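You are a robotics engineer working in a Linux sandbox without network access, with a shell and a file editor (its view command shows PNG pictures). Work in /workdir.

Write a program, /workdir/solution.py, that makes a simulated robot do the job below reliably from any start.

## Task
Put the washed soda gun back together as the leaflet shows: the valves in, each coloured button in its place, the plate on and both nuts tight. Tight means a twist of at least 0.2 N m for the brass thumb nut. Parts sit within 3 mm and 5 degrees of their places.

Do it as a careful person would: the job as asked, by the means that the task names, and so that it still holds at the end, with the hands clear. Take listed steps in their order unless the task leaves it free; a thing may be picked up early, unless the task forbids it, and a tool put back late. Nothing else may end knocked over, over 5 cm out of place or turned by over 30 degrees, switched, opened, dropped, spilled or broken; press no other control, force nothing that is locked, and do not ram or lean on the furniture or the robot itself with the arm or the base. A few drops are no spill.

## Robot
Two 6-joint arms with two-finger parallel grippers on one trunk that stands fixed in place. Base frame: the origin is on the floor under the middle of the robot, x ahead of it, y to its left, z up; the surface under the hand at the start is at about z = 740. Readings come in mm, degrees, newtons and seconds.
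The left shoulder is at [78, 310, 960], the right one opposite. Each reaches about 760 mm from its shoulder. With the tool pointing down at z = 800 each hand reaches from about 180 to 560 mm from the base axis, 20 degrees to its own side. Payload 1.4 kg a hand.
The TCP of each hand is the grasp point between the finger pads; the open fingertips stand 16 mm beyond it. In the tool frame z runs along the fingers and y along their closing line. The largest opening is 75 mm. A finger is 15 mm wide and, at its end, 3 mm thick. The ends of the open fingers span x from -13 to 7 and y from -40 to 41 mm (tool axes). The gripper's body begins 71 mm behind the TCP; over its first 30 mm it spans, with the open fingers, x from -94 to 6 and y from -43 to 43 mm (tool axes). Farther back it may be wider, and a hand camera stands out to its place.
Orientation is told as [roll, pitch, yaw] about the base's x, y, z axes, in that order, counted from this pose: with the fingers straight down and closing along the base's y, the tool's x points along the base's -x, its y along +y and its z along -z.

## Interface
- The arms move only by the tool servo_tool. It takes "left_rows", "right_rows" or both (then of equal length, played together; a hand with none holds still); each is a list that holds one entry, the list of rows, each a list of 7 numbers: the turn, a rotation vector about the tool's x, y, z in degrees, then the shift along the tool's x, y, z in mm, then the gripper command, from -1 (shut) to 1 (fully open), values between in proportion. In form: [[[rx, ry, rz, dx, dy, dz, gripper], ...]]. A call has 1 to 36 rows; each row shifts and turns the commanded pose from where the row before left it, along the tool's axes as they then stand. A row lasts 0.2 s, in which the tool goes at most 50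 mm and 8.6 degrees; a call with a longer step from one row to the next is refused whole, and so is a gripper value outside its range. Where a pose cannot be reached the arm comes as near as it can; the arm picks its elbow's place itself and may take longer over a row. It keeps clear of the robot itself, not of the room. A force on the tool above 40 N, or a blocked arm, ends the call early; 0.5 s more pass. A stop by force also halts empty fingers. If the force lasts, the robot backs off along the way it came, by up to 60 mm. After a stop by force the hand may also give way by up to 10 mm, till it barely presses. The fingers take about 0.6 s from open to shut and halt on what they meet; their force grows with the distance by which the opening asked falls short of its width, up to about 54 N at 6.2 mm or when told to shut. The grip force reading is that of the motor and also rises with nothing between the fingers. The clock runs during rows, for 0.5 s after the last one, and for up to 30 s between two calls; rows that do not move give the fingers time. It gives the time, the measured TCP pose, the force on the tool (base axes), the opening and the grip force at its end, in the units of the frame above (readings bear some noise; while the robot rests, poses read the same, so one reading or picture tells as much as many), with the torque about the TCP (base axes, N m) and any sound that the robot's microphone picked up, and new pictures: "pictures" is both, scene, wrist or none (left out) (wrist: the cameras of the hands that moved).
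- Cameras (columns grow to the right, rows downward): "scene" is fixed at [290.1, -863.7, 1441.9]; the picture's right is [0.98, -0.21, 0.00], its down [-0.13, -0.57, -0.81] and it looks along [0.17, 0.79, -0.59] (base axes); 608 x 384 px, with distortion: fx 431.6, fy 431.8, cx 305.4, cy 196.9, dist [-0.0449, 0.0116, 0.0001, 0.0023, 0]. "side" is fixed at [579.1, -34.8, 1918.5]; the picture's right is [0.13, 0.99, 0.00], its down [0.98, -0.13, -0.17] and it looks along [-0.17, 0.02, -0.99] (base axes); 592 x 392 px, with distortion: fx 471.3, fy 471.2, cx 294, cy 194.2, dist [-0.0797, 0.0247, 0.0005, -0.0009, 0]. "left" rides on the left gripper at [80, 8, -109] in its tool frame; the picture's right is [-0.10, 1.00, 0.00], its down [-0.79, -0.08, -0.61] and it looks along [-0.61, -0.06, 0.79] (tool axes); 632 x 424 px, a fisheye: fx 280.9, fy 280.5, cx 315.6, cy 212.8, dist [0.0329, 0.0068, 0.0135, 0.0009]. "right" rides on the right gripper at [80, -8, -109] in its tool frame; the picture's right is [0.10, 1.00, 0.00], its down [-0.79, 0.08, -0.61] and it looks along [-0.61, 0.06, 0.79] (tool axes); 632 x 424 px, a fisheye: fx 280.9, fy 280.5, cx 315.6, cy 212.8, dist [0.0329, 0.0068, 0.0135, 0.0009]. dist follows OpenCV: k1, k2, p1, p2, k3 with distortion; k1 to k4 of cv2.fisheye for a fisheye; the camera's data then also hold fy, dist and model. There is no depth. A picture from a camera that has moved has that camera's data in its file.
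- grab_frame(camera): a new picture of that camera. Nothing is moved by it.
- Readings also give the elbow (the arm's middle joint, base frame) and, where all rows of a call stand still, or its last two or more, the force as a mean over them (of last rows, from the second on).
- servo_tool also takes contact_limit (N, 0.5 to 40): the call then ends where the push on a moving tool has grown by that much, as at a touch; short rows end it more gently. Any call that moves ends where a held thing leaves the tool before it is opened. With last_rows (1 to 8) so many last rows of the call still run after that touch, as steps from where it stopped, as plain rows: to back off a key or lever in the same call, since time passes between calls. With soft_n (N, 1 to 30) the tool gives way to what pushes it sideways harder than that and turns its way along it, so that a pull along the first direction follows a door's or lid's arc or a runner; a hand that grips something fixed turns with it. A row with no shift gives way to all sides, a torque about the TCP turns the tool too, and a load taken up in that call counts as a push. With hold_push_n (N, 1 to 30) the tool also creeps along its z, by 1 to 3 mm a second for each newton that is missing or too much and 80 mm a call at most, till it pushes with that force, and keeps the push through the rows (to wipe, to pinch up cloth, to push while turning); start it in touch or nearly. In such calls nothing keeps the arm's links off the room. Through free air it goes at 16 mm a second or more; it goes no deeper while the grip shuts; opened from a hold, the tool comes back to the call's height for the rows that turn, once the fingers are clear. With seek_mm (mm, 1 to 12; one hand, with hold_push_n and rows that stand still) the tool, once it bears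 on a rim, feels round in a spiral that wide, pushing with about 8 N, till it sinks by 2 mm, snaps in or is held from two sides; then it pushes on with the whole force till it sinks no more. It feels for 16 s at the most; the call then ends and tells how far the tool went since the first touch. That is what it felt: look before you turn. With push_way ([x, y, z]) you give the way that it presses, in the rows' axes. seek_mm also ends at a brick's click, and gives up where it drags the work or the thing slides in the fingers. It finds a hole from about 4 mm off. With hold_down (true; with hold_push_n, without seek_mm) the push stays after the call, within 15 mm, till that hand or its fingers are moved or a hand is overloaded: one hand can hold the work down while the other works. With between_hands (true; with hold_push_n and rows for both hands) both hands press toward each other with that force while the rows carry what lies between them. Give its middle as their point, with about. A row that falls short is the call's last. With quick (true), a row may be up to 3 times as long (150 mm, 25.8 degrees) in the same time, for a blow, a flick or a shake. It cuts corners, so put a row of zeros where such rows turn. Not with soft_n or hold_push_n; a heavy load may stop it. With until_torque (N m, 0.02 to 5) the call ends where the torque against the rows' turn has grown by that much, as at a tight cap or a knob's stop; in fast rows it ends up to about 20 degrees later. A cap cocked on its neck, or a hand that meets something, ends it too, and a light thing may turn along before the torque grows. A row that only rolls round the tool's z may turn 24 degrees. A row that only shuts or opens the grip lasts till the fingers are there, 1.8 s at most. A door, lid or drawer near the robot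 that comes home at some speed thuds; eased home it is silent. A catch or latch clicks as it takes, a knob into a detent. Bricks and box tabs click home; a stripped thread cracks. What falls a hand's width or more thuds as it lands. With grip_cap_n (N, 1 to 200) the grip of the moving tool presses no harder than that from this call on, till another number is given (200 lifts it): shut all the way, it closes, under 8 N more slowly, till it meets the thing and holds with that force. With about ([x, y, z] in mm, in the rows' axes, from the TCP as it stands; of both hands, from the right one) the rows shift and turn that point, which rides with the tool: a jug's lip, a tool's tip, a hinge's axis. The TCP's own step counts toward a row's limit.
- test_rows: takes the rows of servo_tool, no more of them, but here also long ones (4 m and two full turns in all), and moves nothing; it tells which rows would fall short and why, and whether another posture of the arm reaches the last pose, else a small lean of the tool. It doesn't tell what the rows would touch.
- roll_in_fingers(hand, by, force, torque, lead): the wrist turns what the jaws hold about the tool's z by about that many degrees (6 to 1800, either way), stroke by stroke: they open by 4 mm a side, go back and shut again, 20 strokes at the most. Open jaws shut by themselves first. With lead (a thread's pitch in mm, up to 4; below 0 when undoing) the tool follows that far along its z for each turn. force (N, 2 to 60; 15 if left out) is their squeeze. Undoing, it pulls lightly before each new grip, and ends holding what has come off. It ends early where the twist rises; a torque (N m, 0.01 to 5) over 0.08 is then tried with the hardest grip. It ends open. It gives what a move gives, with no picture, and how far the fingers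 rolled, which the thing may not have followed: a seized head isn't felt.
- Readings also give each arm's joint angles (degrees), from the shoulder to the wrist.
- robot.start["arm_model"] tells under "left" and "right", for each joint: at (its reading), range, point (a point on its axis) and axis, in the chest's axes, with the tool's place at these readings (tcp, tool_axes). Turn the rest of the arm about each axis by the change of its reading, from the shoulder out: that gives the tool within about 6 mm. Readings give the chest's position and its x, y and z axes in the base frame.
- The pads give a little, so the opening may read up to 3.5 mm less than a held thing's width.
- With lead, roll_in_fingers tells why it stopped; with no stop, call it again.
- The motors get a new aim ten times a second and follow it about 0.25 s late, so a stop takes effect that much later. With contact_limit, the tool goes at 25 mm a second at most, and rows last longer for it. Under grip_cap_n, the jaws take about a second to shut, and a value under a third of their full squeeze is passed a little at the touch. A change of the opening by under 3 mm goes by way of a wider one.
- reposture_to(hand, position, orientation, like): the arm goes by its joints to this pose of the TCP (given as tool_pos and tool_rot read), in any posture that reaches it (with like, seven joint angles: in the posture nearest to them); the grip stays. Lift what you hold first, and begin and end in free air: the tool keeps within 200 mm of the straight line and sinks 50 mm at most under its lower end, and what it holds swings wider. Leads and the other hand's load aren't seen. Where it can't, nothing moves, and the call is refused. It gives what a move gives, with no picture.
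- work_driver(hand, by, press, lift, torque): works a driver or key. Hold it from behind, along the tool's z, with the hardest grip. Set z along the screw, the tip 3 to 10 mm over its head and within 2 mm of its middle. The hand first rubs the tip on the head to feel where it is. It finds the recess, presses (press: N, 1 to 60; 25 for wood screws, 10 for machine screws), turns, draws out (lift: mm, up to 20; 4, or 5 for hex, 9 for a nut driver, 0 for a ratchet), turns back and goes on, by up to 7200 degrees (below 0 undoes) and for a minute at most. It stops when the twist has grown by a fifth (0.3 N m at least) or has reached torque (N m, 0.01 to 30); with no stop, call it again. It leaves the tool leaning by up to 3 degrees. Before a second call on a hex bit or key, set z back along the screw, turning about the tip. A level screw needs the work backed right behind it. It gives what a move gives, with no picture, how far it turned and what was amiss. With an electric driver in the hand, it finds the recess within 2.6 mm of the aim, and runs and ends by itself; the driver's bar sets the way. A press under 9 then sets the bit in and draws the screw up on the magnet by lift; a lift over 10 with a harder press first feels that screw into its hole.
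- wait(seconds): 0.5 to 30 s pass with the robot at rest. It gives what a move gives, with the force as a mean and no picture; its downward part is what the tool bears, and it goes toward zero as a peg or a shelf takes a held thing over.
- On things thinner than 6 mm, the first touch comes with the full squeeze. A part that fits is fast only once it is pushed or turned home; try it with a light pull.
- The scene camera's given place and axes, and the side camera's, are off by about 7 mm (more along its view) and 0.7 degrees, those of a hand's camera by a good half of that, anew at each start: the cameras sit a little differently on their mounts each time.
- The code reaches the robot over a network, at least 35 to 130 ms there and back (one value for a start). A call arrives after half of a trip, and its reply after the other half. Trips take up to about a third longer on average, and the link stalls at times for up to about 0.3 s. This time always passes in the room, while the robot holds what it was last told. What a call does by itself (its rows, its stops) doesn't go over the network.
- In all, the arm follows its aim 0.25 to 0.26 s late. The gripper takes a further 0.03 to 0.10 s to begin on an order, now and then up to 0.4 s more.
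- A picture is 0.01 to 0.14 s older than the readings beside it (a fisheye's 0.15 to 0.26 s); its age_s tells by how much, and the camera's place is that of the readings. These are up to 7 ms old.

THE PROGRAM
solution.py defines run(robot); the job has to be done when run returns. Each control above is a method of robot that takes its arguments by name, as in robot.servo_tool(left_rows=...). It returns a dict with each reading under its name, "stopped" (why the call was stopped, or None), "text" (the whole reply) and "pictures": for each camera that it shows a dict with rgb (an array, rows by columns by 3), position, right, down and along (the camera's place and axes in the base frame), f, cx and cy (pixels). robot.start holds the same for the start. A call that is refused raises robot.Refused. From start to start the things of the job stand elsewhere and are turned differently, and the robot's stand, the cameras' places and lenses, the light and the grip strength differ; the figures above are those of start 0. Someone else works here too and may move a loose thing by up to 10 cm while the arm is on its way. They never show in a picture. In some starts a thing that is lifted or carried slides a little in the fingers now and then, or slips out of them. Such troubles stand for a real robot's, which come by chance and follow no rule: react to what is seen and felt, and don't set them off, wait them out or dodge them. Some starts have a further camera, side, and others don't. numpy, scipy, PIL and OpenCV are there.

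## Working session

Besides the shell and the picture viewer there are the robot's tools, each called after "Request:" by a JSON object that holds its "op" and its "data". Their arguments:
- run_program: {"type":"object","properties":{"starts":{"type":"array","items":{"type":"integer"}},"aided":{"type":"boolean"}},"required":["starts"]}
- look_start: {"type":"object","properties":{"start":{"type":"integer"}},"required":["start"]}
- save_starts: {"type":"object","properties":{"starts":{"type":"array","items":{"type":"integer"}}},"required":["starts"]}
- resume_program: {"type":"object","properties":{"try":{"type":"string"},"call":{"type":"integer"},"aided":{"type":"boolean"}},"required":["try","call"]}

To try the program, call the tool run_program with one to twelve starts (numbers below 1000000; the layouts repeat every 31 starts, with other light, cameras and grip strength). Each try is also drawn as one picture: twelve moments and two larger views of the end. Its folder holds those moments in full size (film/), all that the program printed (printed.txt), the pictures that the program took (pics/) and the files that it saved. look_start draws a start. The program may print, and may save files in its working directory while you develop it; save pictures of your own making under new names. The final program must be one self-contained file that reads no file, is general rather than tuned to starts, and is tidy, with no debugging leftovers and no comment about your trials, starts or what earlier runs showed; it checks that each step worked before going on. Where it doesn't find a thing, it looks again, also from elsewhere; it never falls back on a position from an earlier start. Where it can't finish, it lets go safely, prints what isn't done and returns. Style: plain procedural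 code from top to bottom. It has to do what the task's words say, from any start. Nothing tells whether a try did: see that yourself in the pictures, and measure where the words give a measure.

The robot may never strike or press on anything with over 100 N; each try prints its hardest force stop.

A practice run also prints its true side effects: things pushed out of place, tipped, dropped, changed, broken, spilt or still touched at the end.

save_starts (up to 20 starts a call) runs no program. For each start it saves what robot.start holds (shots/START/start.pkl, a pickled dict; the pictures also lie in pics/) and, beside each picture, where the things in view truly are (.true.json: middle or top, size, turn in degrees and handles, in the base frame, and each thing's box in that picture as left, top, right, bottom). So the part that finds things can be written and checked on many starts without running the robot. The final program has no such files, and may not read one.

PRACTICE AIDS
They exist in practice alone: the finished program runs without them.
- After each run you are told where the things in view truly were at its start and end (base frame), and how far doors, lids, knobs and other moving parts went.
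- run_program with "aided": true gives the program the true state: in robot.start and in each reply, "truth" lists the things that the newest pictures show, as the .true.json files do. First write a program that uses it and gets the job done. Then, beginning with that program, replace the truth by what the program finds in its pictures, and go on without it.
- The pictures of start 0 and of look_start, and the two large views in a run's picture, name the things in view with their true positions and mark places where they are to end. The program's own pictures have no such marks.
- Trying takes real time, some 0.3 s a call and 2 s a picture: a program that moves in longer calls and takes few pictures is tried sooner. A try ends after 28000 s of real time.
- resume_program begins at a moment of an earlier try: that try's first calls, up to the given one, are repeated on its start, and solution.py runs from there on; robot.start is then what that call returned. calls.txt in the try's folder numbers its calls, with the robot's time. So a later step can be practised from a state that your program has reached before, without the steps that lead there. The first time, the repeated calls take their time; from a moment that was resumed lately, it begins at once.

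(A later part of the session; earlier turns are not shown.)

```bash
cd /workdir; wc -l src/*.py; ls runs | tail -15
```

```text
   251 src/a_geometry.py
   307 src/b_vision.py
   220 src/c_parts.py
   216 src/d_motion.py
   331 src/e_plan.py
   751 src/f_steps.py
  2076 total
035_start60
035_start61
035_start83
036_start100
036_start101
036_start102
036_start104
036_start105
036_start106
036_start107
036_start119
036_start124
036_start125
036_start126
036_start129
```

```bash
cd /workdir; cat src/f_steps.py | head -420
```

```text
# ---------------------------------------------------------------- getting to know the table

# Where the left hand first looks from: x, y, z, heading, lean. The right hand does so mirrored.
SURVEY = [(290, 330, 980, 0, 5), (440, 330, 970, 0, 12), (450, 100, 970, -20, 12), (300, 100, 980, -20, 5)]
# Each colour as red over green, green over blue and brightness, all as logarithms.
HUES = {'blue': (-0.54, -0.46, -0.24), 'brown': (0.45, 0.26, -0.74), 'yellow': (0.22, 1.11, -0.37),
        'green': (-0.78, 0.60, -0.43), 'red': (1.18, 0.02, -0.18), 'orange': (0.64, 0.80, -0.06)}
# Down at their work the arms hang this much lower than the views from above make out.
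DROOP = 1.4
EVERYWHERE, ATTEMPTS = 1000, 9
ATTEMPTS = 5  #DEV
# A nut runs down this many degrees, 1 mm a turn, and is taken to be tight at this twist in N m.
THREAD, TIGHT = 2160, 0.4


def begin(robot):
    job.robot, job.reply, job.hand, job.held, job.grip, job.loose = robot, robot.start, 'left', None, None, []
    job.errors, job.lag = {hand: np.zeros((2, 6)) for hand in HANDS}, {}
    job.command, job.width, job.mount, job.drags, job.overviews = {}, {}, {}, 0, 0
    job.failed_grips, job.failed_pulls = [], []
    job.stand = new_thing('stand', 900 * Z, np.eye(3))
    # Till they have been found, the large things are kept far under the floor.
    job.board, job.plate, job.gun, job.leaflet, job.wall = (new_thing(kind, -5000 * Z, np.eye(3))
                                                            for kind in ('board', 'plate', 'gun', 'leaflet', 'wall'))
    for hand in HANDS:
        (p, R), picture = arm_pose(read_joints(robot.start, hand)), robot.start['pictures'][hand]
        axes = turn(turn_of(np.array([picture['right'], picture['down'], picture['along']]).T))
        job.mount[hand] = dict(p=(picture['position'] - SHOULDER[hand] - p) @ R, R=R.T @ axes)
        job.width[hand] = min(75, robot.start[hand + '_width'])
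        take_command(hand)


def overview(hand):
    """Views of the hand's half of the table from high up, from somewhat elsewhere each time."""
    side, aside = np.sign(SHOULDER[hand][1]), (0, 1, -1)[job.overviews // 2 % 3]
    job.overviews += 1
    views = [follow(hand, [joints_for(hand, np.array([x, side * (y + 40 * aside), z]), attitude(side * (heading + 15 * aside), lean))],
                    8, picture=True) for x, y, z, heading, lean in SURVEY]
    follow(hand, [PARKED[hand]])
    return views


def calibrate(views, reaches):
    doubts = [[30, 30, 0.1, 0.05, 0.05, 8], [5, 5, 0.5, 0.2, 0.2, 5], [5, 5, 3, 2, 2, 5]]
    shares = adjust(views, [job.board, job.plate, job.gun], doubts, reaches, calibrate=True)
    trace('calibrate', shares, 'gun', job.gun['p'], bearing(job.gun['R'][:, 0]), *[e.ravel() for e in job.errors.values()])  #DEV
    return shares


def survey():
    """Looks the table over with both hands, finds everything on it and calibrates arms and cameras on the large things."""
    views, boards, job.aimed_at, job.overviews = [], [], [], job.overviews + job.overviews % 2
    for hand in HANDS:
        follow(hand, [PARKED[hand]])
    for hand in HANDS:
        own = overview(hand)
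        find_mount(hand, own + [new_view(hand, job.robot.start)])
        boards.append(find_board(hand, own))
        views += own
    job.board = max(boards, key=lambda found: found[1])[0]
    for hand, (board, _) in zip(HANDS, boards):
        job.errors[hand][1, 0] += np.clip(job.board['p'][0] - board['p'][0], -30, 30)
    for view in views:
        aim(view)
    adjust(views, [job.board], [30, 30, 0.1, 0.05, 0.05, 8], (20, 14, 10, 7, 5, 4, 3), calibrate=True)
    job.plate, job.gun = locate('plate', views, BOARD + 14, 2.5), locate('gun', views, GUN_TOP, 2.0)
    fit_gun(views, [], 0)
    if calibrate(views, (4, 3, 2, 2, 1.5)).min() < 0.3:
        raise Trouble('board, plate and gun are not all in sight')
    job.leaflet, job.loose, job.focus = find_leaflet(views), [job.plate], job.gun['p']
    job.wall = new_thing('wall', place_on(job.board, -790 * X), job.board['R'])
    look_round(views, likely_spots([study(view) for view in views], job.board['p'], EVERYWHERE), job.board['p'], EVERYWHERE, 12)
    calibrate(views, (14, 10, 7, 5, 4, 3, 2, 2, 1.5))
    if not fit_gun(views, [locate('gun', views, GUN_TOP, 2.0)]):
        raise Trouble('the gun is not in sight')
    calibrate(views, (5, 4, 3, 2, 2, 1.5))
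    find_parts(views, job.board['p'], EVERYWHERE)
    job.stand['p'][0] = max(job.errors[hand][1, 0] for hand in HANDS)
    for hand in HANDS:
        job.errors[hand][1, 2] -= DROOP
    shift_thing(job.gun, -DROOP * Z, np.eye(3))


def fit_gun(views, guesses, least=0.48):
    """Fits the gun, with all that is on it, from where it was and from these guesses, each also end for end and a port off.

    Tells whether the best of these fits is good enough; if not, the gun stays where it was taken to be.
    """
    fitted, shares = [], []
    for guess in [job.gun] + guesses:
        for angle, slide in zip(*combinations((0, 180), (0, -28, 28))):
            gun = dict(job.gun, riders=[dict(rider) for rider in job.gun['riders']])
            shift_thing(gun, place_on(guess, slide * X) - gun['p'], guess['R'] @ about(Z, angle) @ gun['R'].T)
            share = adjust(views, [gun], [8, 8, 2, 1.2, 1.2, 6], (12, 8, 5, 3, 2))[0]
            ends = adjust(views, [new_thing('gun ends', gun['p'], gun['R'])], [1, 1, 1, 0.3, 0.3, 0.5], (3, 2), [gun])[0]
            fitted, shares = fitted + [gun], shares + [share + 0.5 * ends]
    best = fitted[int(np.argmax(shares))]
    if max(shares) > least:
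        shift_thing(job.gun, best['p'] - job.gun['p'], best['R'] @ job.gun['R'].T)
    trace('fit gun', np.array(shares), job.gun['p'], bearing(job.gun['R'][:, 0]), true_near(views[-1], 'gun', job.gun['p']))  #DEV
    return max(shares) > least


def look_round(views, spots, centre, radius, count, puzzling=False):
    """Adds close views of what has been seen least round a place, above all of these spots; puzzling ones need a near look."""
    grid = table_grid(30.0).reshape(-1, 3)
    grid = grid[(length((grid - centre)[:, :2]) < radius) & may_hold_part(grid)]
    points = np.vstack([grid, *spots])
    worth = np.r_[0.15 * np.exp(-distance_to(job.board, grid) / 50), 8 / (8 + np.arange(len(spots)))]
    power, apart = np.r_[[2] * len(grid), [6 if puzzling else 2] * len(spots)], length(points[:, None] - points)
    for _ in range(count if len(points) else 0):
        seen = sum(sight_weights(view, points) ** power for view in views)
        seen += sum(0.5 * np.exp(-(length(points - point) / 40) ** 2) for point in job.aimed_at)
        need = worth * np.exp(-2 * seen)
        k = (need * (np.exp(-(apart / 90) ** 2) @ need)).argmax()
        view = look_at(points[k], 185, [view for view in views if sight_weights(view, points[k:k + 1])[0] > 0.5])
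        trace('look round', points[k], need[k], view and (view['hand'], length(view['eye'] - points[k])))  #DEV
        job.aimed_at.append(points[k])
        views += [view] if view else []


def find_parts(views, centre, radius):
    """Finds the lacking parts round a place; while any still lack, it looks again and is content with less."""
    for least in (0.45, 0.4, 0.33):
        spots = gather(views, centre, radius, least)
        if not lacking():
            return
        look_round(views, spots, centre, radius, 4, True)
    gather(views, centre, radius, FAINT)
    gather(views, job.gun['p'], 130, 0.4, GUN_TOP + 15 - BOARD)


def looks_at(point, distance, earlier=()):
    views = []
    for _ in range(2):
        views += filter(None, [look_at(point, distance, [*earlier, *views])])
    if not views:
        raise Trouble('there is no good place to look from')
    return views


def refind_gun():
    """Finds the gun anew, from further sides if need be, and then the board; returns the views that show the gun."""
    earlier = []
    for distance in (210, 260, 210):
        views = looks_at(job.gun['p'] + 30 * Z, distance, earlier)
        if fit_gun(views, [locate('gun', some, GUN_TOP, 2.0) for some in (views, views[:1], views[-1:])]):
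            refind_board(views + [view for view in [look_at(place_on(job.board, RACK_HOLES.mean(0)), 230)] if view])
            return views
        earlier += views
    raise Trouble('the gun is not in sight')


def refind_board(views):
    """The board lies loose and may have slid, with all that stands on it."""
    board, doubts, reaches = dict(job.board), [15, 15, 0.1, 0.05, 0.05, 2], (40, 28, 20, 14, 10, 7, 4, 3)
    share = adjust(views, [board], doubts, reaches, [job.gun])[0]
    if share < 0.25:
        park(job.hand)
        views = overview('left') + overview('right')
        board = locate('board', views, BOARD, 8)
        share = adjust(views, [board], doubts, reaches, [job.gun])[0]
    trace('board moved', board['p'] - job.board['p'], turn_of(board['R'] @ job.board['R'].T), share, len(views))  #DEV
    if share > 0.25 and length(board['p'] - job.board['p']) > 7:
        job.board['riders'] = [part for part in job.loose if ground_at(part['p']) > BOARD - 3]
        shift_thing(job.board, board['p'] - job.board['p'], board['R'] @ job.board['R'].T)
        job.board['riders'] = []


def refind_plate():
    views = looks_at(job.plate['p'] + 10 * Z, 260)
    guesses = [locate('plate', views, top, 2.5) for top in (BOARD + 14, BOARD + 5, TABLE + 5, GUN_TOP + 22)]
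    shares = [adjust(views, [guess], [5, 5, 3, 4, 4, 5], (7, 5, 3, 2, 1.5), [job.gun])[0] for guess in guesses]
    job.plate.update(guesses[int(np.argmax(shares))])
    trace('refind plate', shares, job.plate['p'], tilt_of(job.plate))  #DEV


def refind_parts(places):
    """Finds anew the small parts round these places, and then all that still lack."""
    places, views, job.aimed_at = np.array(places) * [1, 1, 0] + (BOARD + 10) * Z, [], []
    job.loose = [part for part in job.loose if part is job.plate or length((part['p'] - places)[:, :2]).min() > 110]
    for place, radius, count in [(place, 150, 4) for place in places] + [(places[0], EVERYWHERE, 10)]:
        if lacking():
            look_round(views, [place], place, radius, count)
            find_parts(views, place, radius)


def loose(kind):
    return [part for part in job.loose if part['kind'] == kind]


def forget(part):
    job.loose = [one for one in job.loose if one is not part]


def part_on(seat):
    return next((part for part in job.gun['riders'] if part['seat'] is seat), None)


def parts_for(seat):
    """The loose parts that suit a seat; the buttons are first shared out among the open colours as fits best."""
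    parts = loose(seat['kind'])
    if seat['kind'] != 'button':
        return parts
    colours = [one['colour'] for one in SEATS if 'colour' in one and not part_on(one)]
    misfit = np.array([[length((part['hue'] - HUES[name]) / [0.1, 0.12, 0.35]) for part in parts] for name in colours])
    rows, columns = linear_sum_assignment(misfit.reshape(len(colours), -1) ** 2)
    return [parts[k] for row, k in zip(rows, columns)
            if colours[row] == seat['colour'] and (len(parts) == len(colours) or misfit[row, k] < 2.5)]


# ---------------------------------------------------------------- keeping things in sight

def sight_part(view, part, span):
    """Fits a resting part in a close view; tells whether it is there and as the plan took it to be."""
    if part is job.plate:
        found = dict(part)
        there = adjust([view], [found], [span, span, 1, 0.5, 0.5, 3], np.geomspace(1.5 * span, 1.5, 8), obstacles([part]))[0] > 0.4
        trace('plate', found['p'], there, true_near(view, 'plate', part['p']))  #DEV
    else:
        views, others = [study(view)], [job.board, job.gun]
        for other in job.loose:
            if 0 < length(other['p'] - part['p']) < 60 and other is not job.plate:
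                blot_out(views, other)
        turns = np.arange(-4 * span, 4 * span + 1, span) if 15 < tilt_of(part) < 165 else [0]
        found = polish(views, best_match(views, [dict(part, R=about(Z, a) @ part['R']) for a in turns], span, 1, others), others)
        reverse = best_match(views, [dict(found, R=swing(Z, -found['R'][:, 2]))], 5, 1, others)
        trace('sight', found['kind'], found['p'], 'moved', found['p'] - part['p'], 'tilt', tilt_of(found), found['score'], 'reverse', reverse['score'], true_near(view, part['kind'], part['p']))  #DEV
        # A view along the part's axis does not tell its ends apart, and a glancing one tells little of its distance.
        sight = unit(part['p'] - view['eye'])
        there = found['score'] > max(FAINT, reverse['score'] - (0.2 if abs(sight @ part['R'][:, 2]) > 0.85 else 0.03))
        found['p'] = found['p'] - sight * [1, 1, 0] * ((found['p'] - part['p']) @ sight) * max(0, 1 - (sight[2] / 0.35) ** 2)
    if there:
        part.update(found)
    return there


def sight_gun(view):
    """Fits the gun in a close view, starting from the height and tilt at which it rests."""
    was = job.gun['p']  #DEV
    height, up = job.gun['rest']
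    shift_thing(job.gun, (height - job.gun['p'][2]) * Z, swing(job.gun['R'][:, 2], up))
    share = adjust([view], [job.gun], [4, 4, 1, 0.2, 0.2, 2], (14, 10, 7, 5, 3.5, 2.5, 2, 1.5), [job.held] if job.held else [])[0]
    trace('gun', job.gun['p'], 'moved', job.gun['p'] - was, 'tilt', tilt_of(job.gun), share)  #DEV
    if share < 0.28:
        raise Trouble('the gun is not where it was')


def carry_with(pose):
    job.held.update(p=place_on(pose, job.grip['p']), R=pose['R'] @ job.grip['R'])


def note_grip(pose):
    job.grip.update(p=(job.held['p'] - pose['p']) @ pose['R'], R=pose['R'].T @ job.held['R'])


def sight_held(view, search=False):
    """Fits the part in the fingers; a search in free air also finds one that has slid or swung there."""
    part, across = job.held, view['R'][:, 1]
    was, share = job.grip['p'], 0  #DEV
    if view['width'] < 4:
        raise Trouble('the %s has left the fingers' % part['kind'])
    carry_with(view)
    if part is job.plate:
        guesses = [dict(part, R=about(across, a) @ part['R']) for a in (0, -6, 6, -13, 13, -22, 22)]
        shares = [adjust([view], [one], [3, 1, 3, 1, 4, 1], (10, 6, 4, 2.5, 1.5), [job.gun], axes=view['R'])[0] for one in guesses]
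        part.update(guesses[int(np.argmax(shares))])
        share = max(shares)  #DEV
    else:
        if search:
            search_held(view, across)
        adjust([view], [part], [0.5, 0.3, 0.5, 0.5, 0.8 + search, 0.5], (2, 1.5), [job.gun], axes=view['R'])
    note_grip(view)
    trace('held', job.grip['p'], 'axis', job.grip['R'][:, 2], 'moved', job.grip['p'] - was, share, 'at', part['p'], true_near(view, part['kind'], part['p']))  #DEV


def search_held(view, across):
    """A picture does not tell the part's distance, so one that has moved since it was first seen is taken to have sunk."""
    part, views = job.held, [study(view)]
    plane = unit(np.cross(across, part['p'] - view['eye'])), 0.1 * across
    here = best_match(views, [part], 1 if 'seen' in job.grip else 3, 0.5, plane=plane)
    moved = best_match(views, [dict(part, R=about(across, a) @ part['R']) for a in (0, -10, 10, -20, 20, -35, 35)],
                       9, 0.6, plane=(Z if 'seen' in job.grip else plane[0], plane[1]))
    trace('held scores', here['score'], moved['score'], length(moved['p'] - part['p']), length(turn_of(moved['R'] @ part['R'].T)))  #DEV
    part.update(moved if moved['score'] > max(0.3, here['score'] + 0.15) else here)
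    job.grip['seen'] = True


def presence(views, part, seat):
    """How clearly views show a part on a seat: over 0 if it is there, under 0 if it is not."""
    gun = dict(job.gun, riders=[one for one in job.gun['riders'] if one is not part])
    if seat['kind'] == 'plate':
        return adjust(views, [dict(part)], 0.2, (2, 1.5), [gun])[0] - 0.5
    score = best_match([study(view) for view in views], [part], 1.5, 0.75, [gun, *gun['riders']])['score']
    if seat['kind'] == 'valve':
        return score + 0.15 - adjust(views, [new_thing('port', place_on(gun, seat['place']), gun['R'])], 0.4, (2, 1.5), [gun])[0]
    return score - 0.08


# ---------------------------------------------------------------- handling

def centre_jaws(hand, shift):
    """Moves the jaws sideways by rolling the wrist, which follows small steps best."""
    goal, short = joints_of(hand)[5] + shift / np.radians(WRIST_TO_TCP[0]), 0
    for _ in range(4):
        before, short = short, goal - joints_of(hand)[5]
        if abs(short) < 0.5:
            break
        start = commanded(hand)[5] if before * short > 0 else goal - short + np.sign(short) * PLAY[5]
        follow(hand, [np.r_[commanded(hand)[:5], start + short]])


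def shut_on(hand, width, excess=3):
    set_opening(hand, 0)
    if not width - 4.5 < job.reply[hand + '_width'] < width + excess:
        raise Trouble('the fingers did not shut on the thing as they should')


def take(part, grip):
    """Grips a loose part and lifts it, unless a closer look shows that this grip will not do; tells whether it did."""
    hand, facing = grip['hand'], 0 if part is job.plate else 2
    offset, job.focus = grip['heading'] - bearing(part['R'][:, facing]), part['p']
    job.failed_grips.append(grip)
    if not sight_part(travel(hand, grip['p'] + 40 * Z, grip['R'], grip['opening']), part, 12):
        raise Trouble('a %s is not where it was' % part['kind'])
    for _ in range(4):
        heading = offset + bearing(part['R'][:, facing]) if part is job.plate or 15 < tilt_of(part) < 165 else grip['heading']
        p, R, axis, width = grip_poses(part, heading, grip['lean'], grip['bank'])
        if (joints_at(hand, p + RISE * Z, R)[1] < 1 or joints_at(hand, p, R)[1] < 2
                or crowding(hand_balls(hand, grip['opening']), p[None], R[None], obstacles([part])) > 0.95):
            trace('REPLAN')  #DEV
            lift(hand, 35, False)
            return False
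        lower(hand, p, R)
        view = look(hand)
        sight_part(view, part, 5)
        miss = grip_poses(part, heading, grip['lean'], grip['bank'])[0] - view['p']
        trace('take miss', miss)  #DEV
        if abs(miss[2]) < 2 and length(miss[:2]) < 3:
            break
    centre_jaws(hand, miss @ view['R'][:, 1])
    shut_on(hand, width, max(3, angle_between(R @ axis, part['R'][:, 2]) / 3))
    if job.reply[hand + '_width'] > width + 3:
        # The jaws have not squared the part: it is held askew, as it lay.
        axis, width = part['R'][:, 2] @ R, job.reply[hand + '_width'] + 1
        trace('ASKEW', axis, width)  #DEV
    forget(part)
    pose, sign = pose_of(hand), np.sign(part['R'][:, 1] @ R[:, 1])
    R = np.array([np.cross(sign * Y, axis), sign * Y, axis]).T if part is job.plate else swing(Z, axis)
    job.held, job.grip = part, dict(hand=hand, p=(part['p'] - pose['p']) @ pose['R'] * [1, 0, 1], R=R, width=width,
                                    origin=(pose['R'], part['p']))
    sight_held(lift(hand, 35), True)
    job.failed_grips.pop()
    return True


def let_go(gap):
    """Opens the fingers this far on each side and lifts the hand off; returns the view from there."""
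    hand, width = job.grip['hand'], job.grip['width']
    job.held = job.grip = None
    follow(hand, [joints_of(hand)] * 2, width + 2 * gap)
    return lift(hand, 35)


def set_down(shunned=()):
    """Sets the held part down on a free spot, upright if it can be, or else where it was taken from."""
    part, hand = job.held, job.grip['hand']
    grip, spots = dict(job.grip, axis=job.grip['R'][:, 2], middle=job.grip['p']), free_spots(part, shunned)
    cost, R, place = min((way_to_set_down(grip, part, upright, *spots) for upright in (True, False)), key=lambda way: way[0])
    R, place = (R, place) if cost < np.inf else job.grip['origin']
    trace('set down', cost, place, angle_between(R @ grip['axis'], Z))  #DEV
    travel(hand, place - R @ job.grip['p'] + 45 * Z, R)
    axis = R @ job.grip['R'][:, 2]
    if angle_between(axis, Z) < STEADY[part['kind']] + 3:
        R, axis = swing(axis, Z) @ R, Z
    p = np.r_[place[:2], ground_at(place) + resting_height(part['kind'], axis)] - R @ job.grip['p']
    lower(hand, p + 8 * Z, R, 2.5)
    follow(hand, descent(hand, p - 2 * Z, R) + [joints_for(hand, p + job.lag[hand] - 2 * Z, R, -push * Z) for push in (1, 2.5, 2.5)])
    carry_with(pose_of(hand))
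    if part is not job.plate:
        rests = Z if angle_between(axis, Z) < 25 else about(Z, bearing(axis)) @ about(Y, LYING_TILT[part['kind']]) @ Z
        part.update(part_at(part['kind'], part['p'], rests, ground_at(place)))
    job.loose.append(part)
    if not sight_part(let_go(7), part, 12):
        raise Trouble('a %s has not stayed as it was set down' % part['kind'])


def rake(part):
    """Draws a part toward the robot under the shut fingers and finds it anew; tells whether there was a way to."""
    ways = [way for hand in HANDS for way in ways_to_rake(hand, part, obstacles([part])) if part is not job.plate]
    if not ways:
        return False
    way, job.focus = min(ways, key=lambda way: way['cost']), part['p']
    hand, R = way['hand'], way['R']
    trace('RAKE', part['kind'], part['p'], tilt_of(part), hand, way['lean'], way['cost'], joints_at(hand, way['p'], R))  #DEV
    job.failed_grips.append(way)
    if not sight_part(travel(hand, way['p'] + 45 * Z, R, 2), part, 12):
        raise Trouble('a %s is not where it was' % part['kind'])
    p = part['p'] - R @ way['middle']
    lower(hand, p + 20 * Z, R, 3, 20)
    trace('before rake', true_near(look(hand), part['kind'], part['p']))  #DEV
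    p = p + job.lag[hand]
    follow(hand, line(hand, p + 20 * Z, p, R, 4) + line(hand, p, p - RAKE * way['outward'], R, 3))
    trace('after rake', true_near(look(hand), part['kind'], part['p']))  #DEV
    lift(hand, 35, False)
    refind_parts([part['p']])
    return True


def relay(part, shunned=()):
    """Brings a part to where it is handier; tells whether it got there."""
    grip, job.focus = plan_relay(part, shunned), part['p']
    if not grip and not rake(part):
        raise Trouble('a %s is out of reach' % part['kind'])
    grip and trace('RELAY', part['kind'], part['p'], tilt_of(part), grip['hand'], grip['heading'], grip['lean'], grip['bank'], grip['cost'])  #DEV
    if not grip or not take(part, grip):
        return False
    set_down(shunned)
```

```bash
cd /workdir; sed -n 420,760p src/f_steps.py
```

```text
    set_down(shunned)
    return True


def squared(R):
    """Tool axes near these with which the held part stands as it must on the gun."""
    up = job.gun['R'][:, 2]
    R = swing(R @ job.grip['R'][:, 2], up) @ R
    twist = (bearing(R @ job.grip['R'][:, 0] @ job.gun['R']) + 90) % 180 - 90 if job.held is job.plate else 0
    return about(up, -twist) @ R


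def off_seat(seat):
    """Looks at gun and held part; returns how far the part's foot is from where it belongs, and the line of sight to it."""
    view = look(job.grip['hand'])
    sight_held(view)
    if job.held is not job.plate:
        sight_gun(view)
    foot = SOLIDS[seat['kind']][0, 2] * Z
    off = place_on(job.held, foot) - place_on(seated(seat), foot)
    trace('off seat', off @ view['R'][:, :2], 'over entry', off[2] - SEATING[seat['kind']][1], 'tilt', angle_between(job.held['R'][:, 2], job.gun['R'][:, 2]), 'yaw', bearing(job.held['R'][:, 0] @ job.gun['R']))  #DEV
    return off, unit(job.held['p'] - view['eye'])


def tool_over(seat, R, height):
    """The tool's pose, near these axes, with the held part square over its seat by this much."""
    R = squared(R)
    p = place_on(seated(seat), height * Z) - R @ job.grip['p']
    if joints_at(job.grip['hand'], p + 10 * Z, R)[1] < 0.5 or angle_between(R[:, 2], -Z) > 42:
        raise Trouble('the %s sits badly in the fingers' % seat['kind'])
    return p, R


def press_home(seat, R):
    """Pushes the held part on, gently at first; tells whether it got to its seat, and how high over that it is.

    A valve that is gripped low is stopped short by the fingertips, and drops the rest of the way when it is let go.
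    """
    hand = job.grip['hand']
    for force in (3, 7):
        home, R = tool_over(seat, R, -1)
        home = home + job.lag[hand]
        path = line(hand, pose_of(hand)['p'] + job.lag[hand], home, R, 4)
        follow(hand, path + [joints_for(hand, home, R, -push * Z) for push in (force / 2, force, force)])
        off, sight = off_seat(seat)
        aside, high = off @ unit(np.cross(sight, Z)), off @ unit(Z - sight * sight[2])
        trace('home', force, 'aside', aside, 'high', high, 'along', off @ sight)  #DEV
        short = 5 if job.held is job.plate else 6 if seat['kind'] == 'valve' and force > 3 else 1.8
        upright = angle_between(job.held['R'][:, 2], job.gun['R'][:, 2]) < 6
        if upright and abs(aside) < 2 and -3.5 < high < short and abs(off @ sight) < 8:
            return True, off[2]
    return False, off[2]


def approach(seat, R, side):
    """Brings the held part over its seat and fits both; the plate, which hides the gun from there, stops beside it first."""
    hand, (p, R) = job.grip['hand'], tool_over(seat, R, SEATING[seat['kind']][1] + 28)
    aside = R[:, 1] * 55 * side * (seat['kind'] == 'plate')
    view = travel(hand, max(p + aside, p - aside, key=lambda place: min(joints_at(hand, place, R)[1], 20)), R)
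    sight_held(view, True)
    sight_gun(view)
    lower(hand, *tool_over(seat, R, SEATING[seat['kind']][1] + 8), 4)
    off_seat(seat)


def put_on(seat, R):
    """Slides the held part onto its seat, aiming anew by the pictures whenever it lands on the rim."""
    hand, part, depth = job.grip['hand'], job.held, SEATING[seat['kind']][1]
    for attempt, dither in enumerate((0, 0, 0, 1.2, -1.2, 0, 2.2, -2.2, 0, 1.2, -1.2, 0, 2.8, -2.8, 0)):
        if attempt == 0 or part is job.plate:
            approach(seat, R, (-1) ** attempt)
        p, R = tool_over(seat, R, depth - 8)
        p = p + dither * unit(R[:, 0] * [1, 1, 0])
        follow(hand, descent(hand, p, R, RISE + 5))
        trace('put', dither, 'arm miss', (p - pose_of(hand)['p']) @ about(Z, joints_of(hand)[0]))  #DEV
        learn_lag(hand, (p - pose_of(hand)['p']) * [1, 1, 0])
        off, sight = off_seat(seat)
        home, high = press_home(seat, R) if off[2] < depth - 2 else (False, off[2])
        if home:
            return leave_on(seat)
        # On the rim the foot's height is known, and that tells how far from the camera a small part truly is.
        if abs(off[2] - depth) < 4.5 and high > off[2] - 2 and part is not job.plate:
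            part['p'] = part['p'] - 0.8 * sight * (off[2] - depth) / sight[2]
            note_grip(pose_of(hand))
        lift(hand, 8 + max(0, depth - high), False)
    raise Trouble('the %s does not go on' % seat['kind'])


def leave_on(seat):
    """Lets the held part go on its seat and makes sure that it stays there."""
    part = job.held
    part.update(seated(seat), seat=seat)
    job.gun['riders'].append(part)
    view = let_go(2.5 if part['kind'] == 'button' else 5)
    sight_gun(view)
    trace('seated', presence([view], part, seat), true_near(view, part['kind'], part['p']), true_near(view, 'gun', part['p']))  #DEV
    if presence([view], part, seat) < 0:
        raise Trouble('the %s does not show on its seat' % part['kind'])


def turn_round(hand, pivot, p, R, angles, rise=0):
    return [joints_for(hand, pivot + about(Z, a) @ (p - pivot) + rise * Z, about(Z, a) @ R) for a in angles]


def plan_strokes(nut):
    """The hand, lean and run of headings that turn a nut furthest in one stroke."""
    best, headings = (-np.inf,), np.arange(150, -151, -10.0)
    for hand in HANDS:
        for lean in (5, 10, 15, 20, 25, 30):
            R = attitude(headings, lean + 0 * headings)
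            joints, room = joints_at(hand, nut['p'] + 5 * Z - R @ pad_point(np.array(lean), 9) + 15 * Z, R)
            fine = np.flatnonzero((room > 12) & (np.abs(joints[:, 5]) < 85))
            for run in np.split(fine, np.flatnonzero(np.diff(fine) > 1) + 1):
                if len(run) > 2 and len(run) - lean / 5 > best[0]:
                    best = len(run) - lean / 5, hand, lean, headings[run]
    if len(best) == 1:
        raise Trouble('the nut is out of reach')
    return best[1:]


def stroke(hand, nut, p, R, sweep):
    """Turns the gripped nut clockwise, in smaller steps once the thread may run out; tells how far, and if it is tight."""
    done, twist = 0, 0
    while done < sweep and twist < TIGHT:
        step = min(sweep - done, 5 if twist > TIGHT / 2 else 10 if nut['turned'] + done > THREAD - 200 else 40)
        follow(hand, turn_round(hand, nut['p'], p, R, -np.linspace(done, done + step, 2 + int(step / 7))[1:]))
        done, twist = done + step, job.reply[hand + '_moment'][2]
        if job.reply[hand + '_width'] < 20:
            raise Trouble('the fingers have slipped off the nut')
    trace('stroke', done, 'turned', nut['turned'] + done, 'twist', twist)  #DEV
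    return done, twist >= TIGHT


def screw_down(seat):
    """Turns a nut down stroke by stroke, till it holds against a twist well over the one that is asked for."""
    nut = part_on(seat)
    hand, lean, headings = plan_strokes(nut)
    R = attitude(headings[0], lean)
    trace('strokes', hand, lean, headings[[0, -1]])  #DEV
    sight_gun(travel(hand, nut['p'] + 50 * Z, R, 38))
    while nut.setdefault('turned', 0) < 2 * THREAD:
        nut['p'] = seated(seat)['p'] - min(nut['turned'], THREAD) / 360 * Z
        p = nut['p'] + 5 * Z - R @ pad_point(np.array(lean), 9)
        lower(hand, p, R, 2.5, 20)
        shut_on(hand, 25)
        done, held_fast = stroke(hand, nut, p, R, headings[0] - headings[-1])
        nut['turned'] += done
        # A stop before the thread can have run out counts only if the next stroke meets it at once as well.
        nut['tight'], nut['stopped'] = held_fast and (nut['turned'] > THREAD - 250 or nut.get('stopped') and done <= 40), held_fast
        follow(hand, [joints_of(hand)])
        set_opening(hand, 38)
        if nut['tight']:
            view = lift(hand, 40)
            trace('tight', true_near(view, 'nut', nut['p']))  #DEV
            return
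        follow(hand, turn_round(hand, nut['p'], p, R, np.arange(-done, 0, 15), 20))
    raise Trouble('the nut does not get tight')


def pull(hand, p, R, pad, stud, shift):
    """Draws the gripped stud along in short, gentle pulls.

    Feet that hang over the board's edge would take the board along. There the gun is walked like a
    cupboard: tipped to one side while it is slack, then drawn on so that the raised foot lands on the board.
    """
    way, far = unit(shift), 0
    centres, axes = (values[:, 0] for values in trailed(stud, flat(way)[None]))
    follow(hand, [joints_for(hand, p, R, force * Z, pad) for force in (3, 6, 9)])
    for step in range(int(length(shift) / 9) + 6):
        k, ahead = int(np.clip(far / 10, 0, 24)), min(far + 28, length(shift) + 12)
        sway = (-1) ** step * int(climbing(centres, axes)[k])
        axis = np.array([axes[k].real, axes[k].imag, 0])
        side, tipped = sway * np.cross(axis, Z), about(axis, 6 * sway) @ R
        slack = [joints_for(hand, p + (far + 4) * way + 12 * side, tipped, 4 * Z + 8 * side, pad)] * 5 * abs(sway)
        taut = joints_for(hand, p + ahead * way + 12 * side, tipped, 13 * Z + 4 * way + 2 * side, pad)
        slack and (follow(hand, np.linspace(commanded(hand), slack[0], 5)[1:]), trace('slack', (pose_of(hand)['p'] - p) @ np.array([way, np.cross(axis, Z), Z]).T, 'roll', turn_of(pose_of(hand)['R'] @ R.T) @ axis))  #DEV
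        follow(hand, slack[:1] + list(np.linspace(slack[0] if slack else commanded(hand), taut, 6)[1:]))
        far = (pose_of(hand)['p'] - p) @ way
        trace('pull', sway, (pose_of(hand)['p'] - p) @ np.array([way, np.cross(axis, Z), Z]).T, 'roll', turn_of(pose_of(hand)['R'] @ R.T) @ axis, 'F', job.reply[hand + '_contact_force'] @ np.array([way, np.cross(axis, Z), Z]).T, 'over', overhang(centres, axes)[k].round())  #DEV
        if far > length(shift) - 8:
            break


def drag_gun(stud, shift):
    """Eases the gun up by a stud, within the hand's payload, and draws it along the table."""
    _, hand, (heading, lean) = grips_on_stud(stud, shift)
    R, pad = attitude(heading, lean), pad_point(lean, STUD_HOLD[1])
    sight_gun(travel(hand, place_on(job.gun, STUDS[stud] + STUD_HOLD[0] * Z) - R @ pad + 35 * Z, R, 22))
    p = place_on(job.gun, STUDS[stud] + STUD_HOLD[0] * Z) - R @ pad
    lower(hand, p, R, 2)
    shut_on(hand, STUD_HOLD[2])
    pull(hand, p, R, pad, stud, shift)
    here = np.r_[pose_of(hand)['p'][:2], p[2]]
    trace('dragged', here - p, 'of', shift)  #DEV
    follow(hand, [joints_for(hand, here, R, share * 13 * Z, pad) for share in np.linspace(1, 0, 8)])
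    here = pose_of(hand)['p']
    follow(hand, [joints_for(hand, here, R)] * 2)
    set_opening(hand, 26)
    axis = trailed(stud, flat(unit(here - p))[None])[1][min(24, round(length(here - p) / 10)), 0]
    axes = about(Z, np.angle(axis, deg=True))
    shift_thing(job.gun, (here + R @ pad - axes @ STUDS[stud] - job.gun['p']) * [1, 1, 0], axes @ job.gun['R'].T)
    view = lift(hand, 40)
    trace('gun guess', job.gun['p'], bearing(job.gun['R'][:, 0]), true_near(view, 'gun', p), true_near(view, 'board', p))  #DEV
    refind_gun()


# ---------------------------------------------------------------- the job

def make_room(urgency):
    """Draws the gun to where both hands can work on it and it bars no part, and rakes in the parts that are too far off."""
    for _ in range(16):
        level = overhang(flat(job.gun['p']), flat(job.gun['R'][:, 0])).max() < 0 and tilt_of(job.gun) < 3
        job.gun['rest'] = (GUN_TOP, Z) if level else (job.gun['p'][2], job.gun['R'][:, 2])
        plan = plan_drag((job.drags + 3 * len(job.gun['riders'])) / urgency ** 2)
        if not plan:
            far = [part for part in job.loose if from_shoulders(part['p']).min() > 600]
            if any(rake(part) for part in far if not any(ways_to_hold(hand, part, obstacles(job.loose)) for hand in HANDS)):
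                continue
            return
        stud, shift, poses, in_the_way = plan
        if all(relay(part, poses) for part in in_the_way):
            job.drags += 1
            job.failed_pulls.append((stud, flat(unit(shift))))
            drag_gun(stud, shift)
            job.failed_pulls.pop()


def fit(seat):
    """Puts a part on its seat; a part that lies or is far off is first stood up nearby."""
    for attempt in range(7):
        if not parts_for(seat):
            raise Trouble('the %s is not in sight' % seat['kind'])
        part = min(parts_for(seat), key=lambda part: from_shoulders(part['p']).min() + 3 * tilt_of(part))
        _, grip, R = plan_seating(part, seat)
        grip and trace('FIT', seat['name'].replace(' ', '_'), part['p'], grip['hand'], grip['heading'], grip['lean'], grip['cost'])  #DEV
        if not grip or attempt < 2 and grip['cost'] > 5 and (plan_relay(part) or grip)['cost'] < grip['cost'] - 4:
            relay(part)
        elif take(part, grip):
            return put_on(seat, R)
    raise Trouble('the %s does not come to stand within reach' % seat['kind'])


def get_clear():
    """Lets go of what is not to be carried, raises the hand that moved last and sets down what it holds."""
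    hand = job.hand
    if job.held and job.reply[hand + '_width'] < 4:
        if job.held is job.plate:
            job.plate.update(p=np.r_[pose_of(hand)['p'][:2], BOARD + 2.5])
            job.loose.append(job.plate)
        job.held = job.grip = None
    if not job.held and job.width[hand] == 0:
        set_opening(hand, job.reply[hand + '_width'] + 12)
    if pose_of(hand)['p'][2] < GUN_TOP + 70:
        lift(hand, 35, False)
    if job.held:
        set_down()


def covered(seat):
    """Tells whether what has been put on since keeps the part on this seat in its place."""
    later = [part['seat'] for part in job.gun['riders'] if SEAT_ORDER.index(part['kind']) > SEAT_ORDER.index(seat['kind'])]
    return part_on(seat).get('tight') or any(one['kind'] != 'button' or (one['place'] == seat['place']).all() for one in later)


def review_seats(views):
    """Corrects what is taken to be on the gun: a part may have come off, and one thought lost may be on after all."""
    for seat in SEATS:
        part = part_on(seat)
        if part and not covered(seat) and presence(views, part, seat) < 0:
            trace('OFF', seat['name'])  #DEV
            job.gun['riders'] = [one for one in job.gun['riders'] if one is not part]
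            job.loose += [part] * (part is job.plate)
    seat = next((seat for seat in SEATS if not part_on(seat)), None)
    if seat and presence(views, seated(seat), seat) > (0.1 if seat['kind'] == 'plate' else 0.25):
        trace('ADOPT', seat['name'])  #DEV
        part = job.plate if seat['kind'] == 'plate' else {}
        part.update(seated(seat), seat=seat)
        job.gun['riders'].append(part)
        job.loose = [one for one in job.loose if length(one['p'] - part['p']) > 8]


def recover():
    """After trouble, finds anew whatever may have moved round the hand and the last part, and then all that still lacks."""
    places = np.array([pose_of(job.hand)['p'], job.focus])
    get_clear()
    review_seats(refind_gun())
    if loose('plate') and length((job.plate['p'] - places)[:, :2]).min() < 170:
        refind_plate()
    refind_parts(places)


def steps_left():
    """What is still to be done, in the leaflet's order: name, step and seat."""
    steps = []
    for seat in SEATS:
        steps += [(seat['name'], fit, seat)] * (not part_on(seat))
        if seat['kind'] == 'nut' and not (part_on(seat) or {}).get('tight'):
            steps.append(('tightening ' + seat['name'], screw_down, seat))
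    return steps


def work():
    """Does step after step; after trouble it puts things in order and tries again."""
    troubles, surveyed, orderly = [], False, False
    while steps_left():
        name = steps_left()[0][0] if surveyed else 'looking the table over'
        try:
            if not orderly:
                (recover if surveyed else survey)()
                surveyed = True
                make_room(max(1, troubles.count(name)))
                orderly = True
                continue
            name, step, seat = steps_left()[0]
            trace('STEP', name)  #DEV
            step(seat)
        except Trouble as trouble:
            print('%s: %s' % (name, trouble))
            troubles, orderly = troubles + [name], False
            if troubles.count(name) == ATTEMPTS:
                return


def run(robot):
    begin(robot)
    work()
    for step in (get_clear, lambda: park('left'), lambda: park('right')):
        try:
            step()
        except Trouble as trouble:
            print('while clearing the hands: %s' % trouble)
    print('not done: ' + ', '.join(step[0] for step in steps_left()) if steps_left() else 'done')
```

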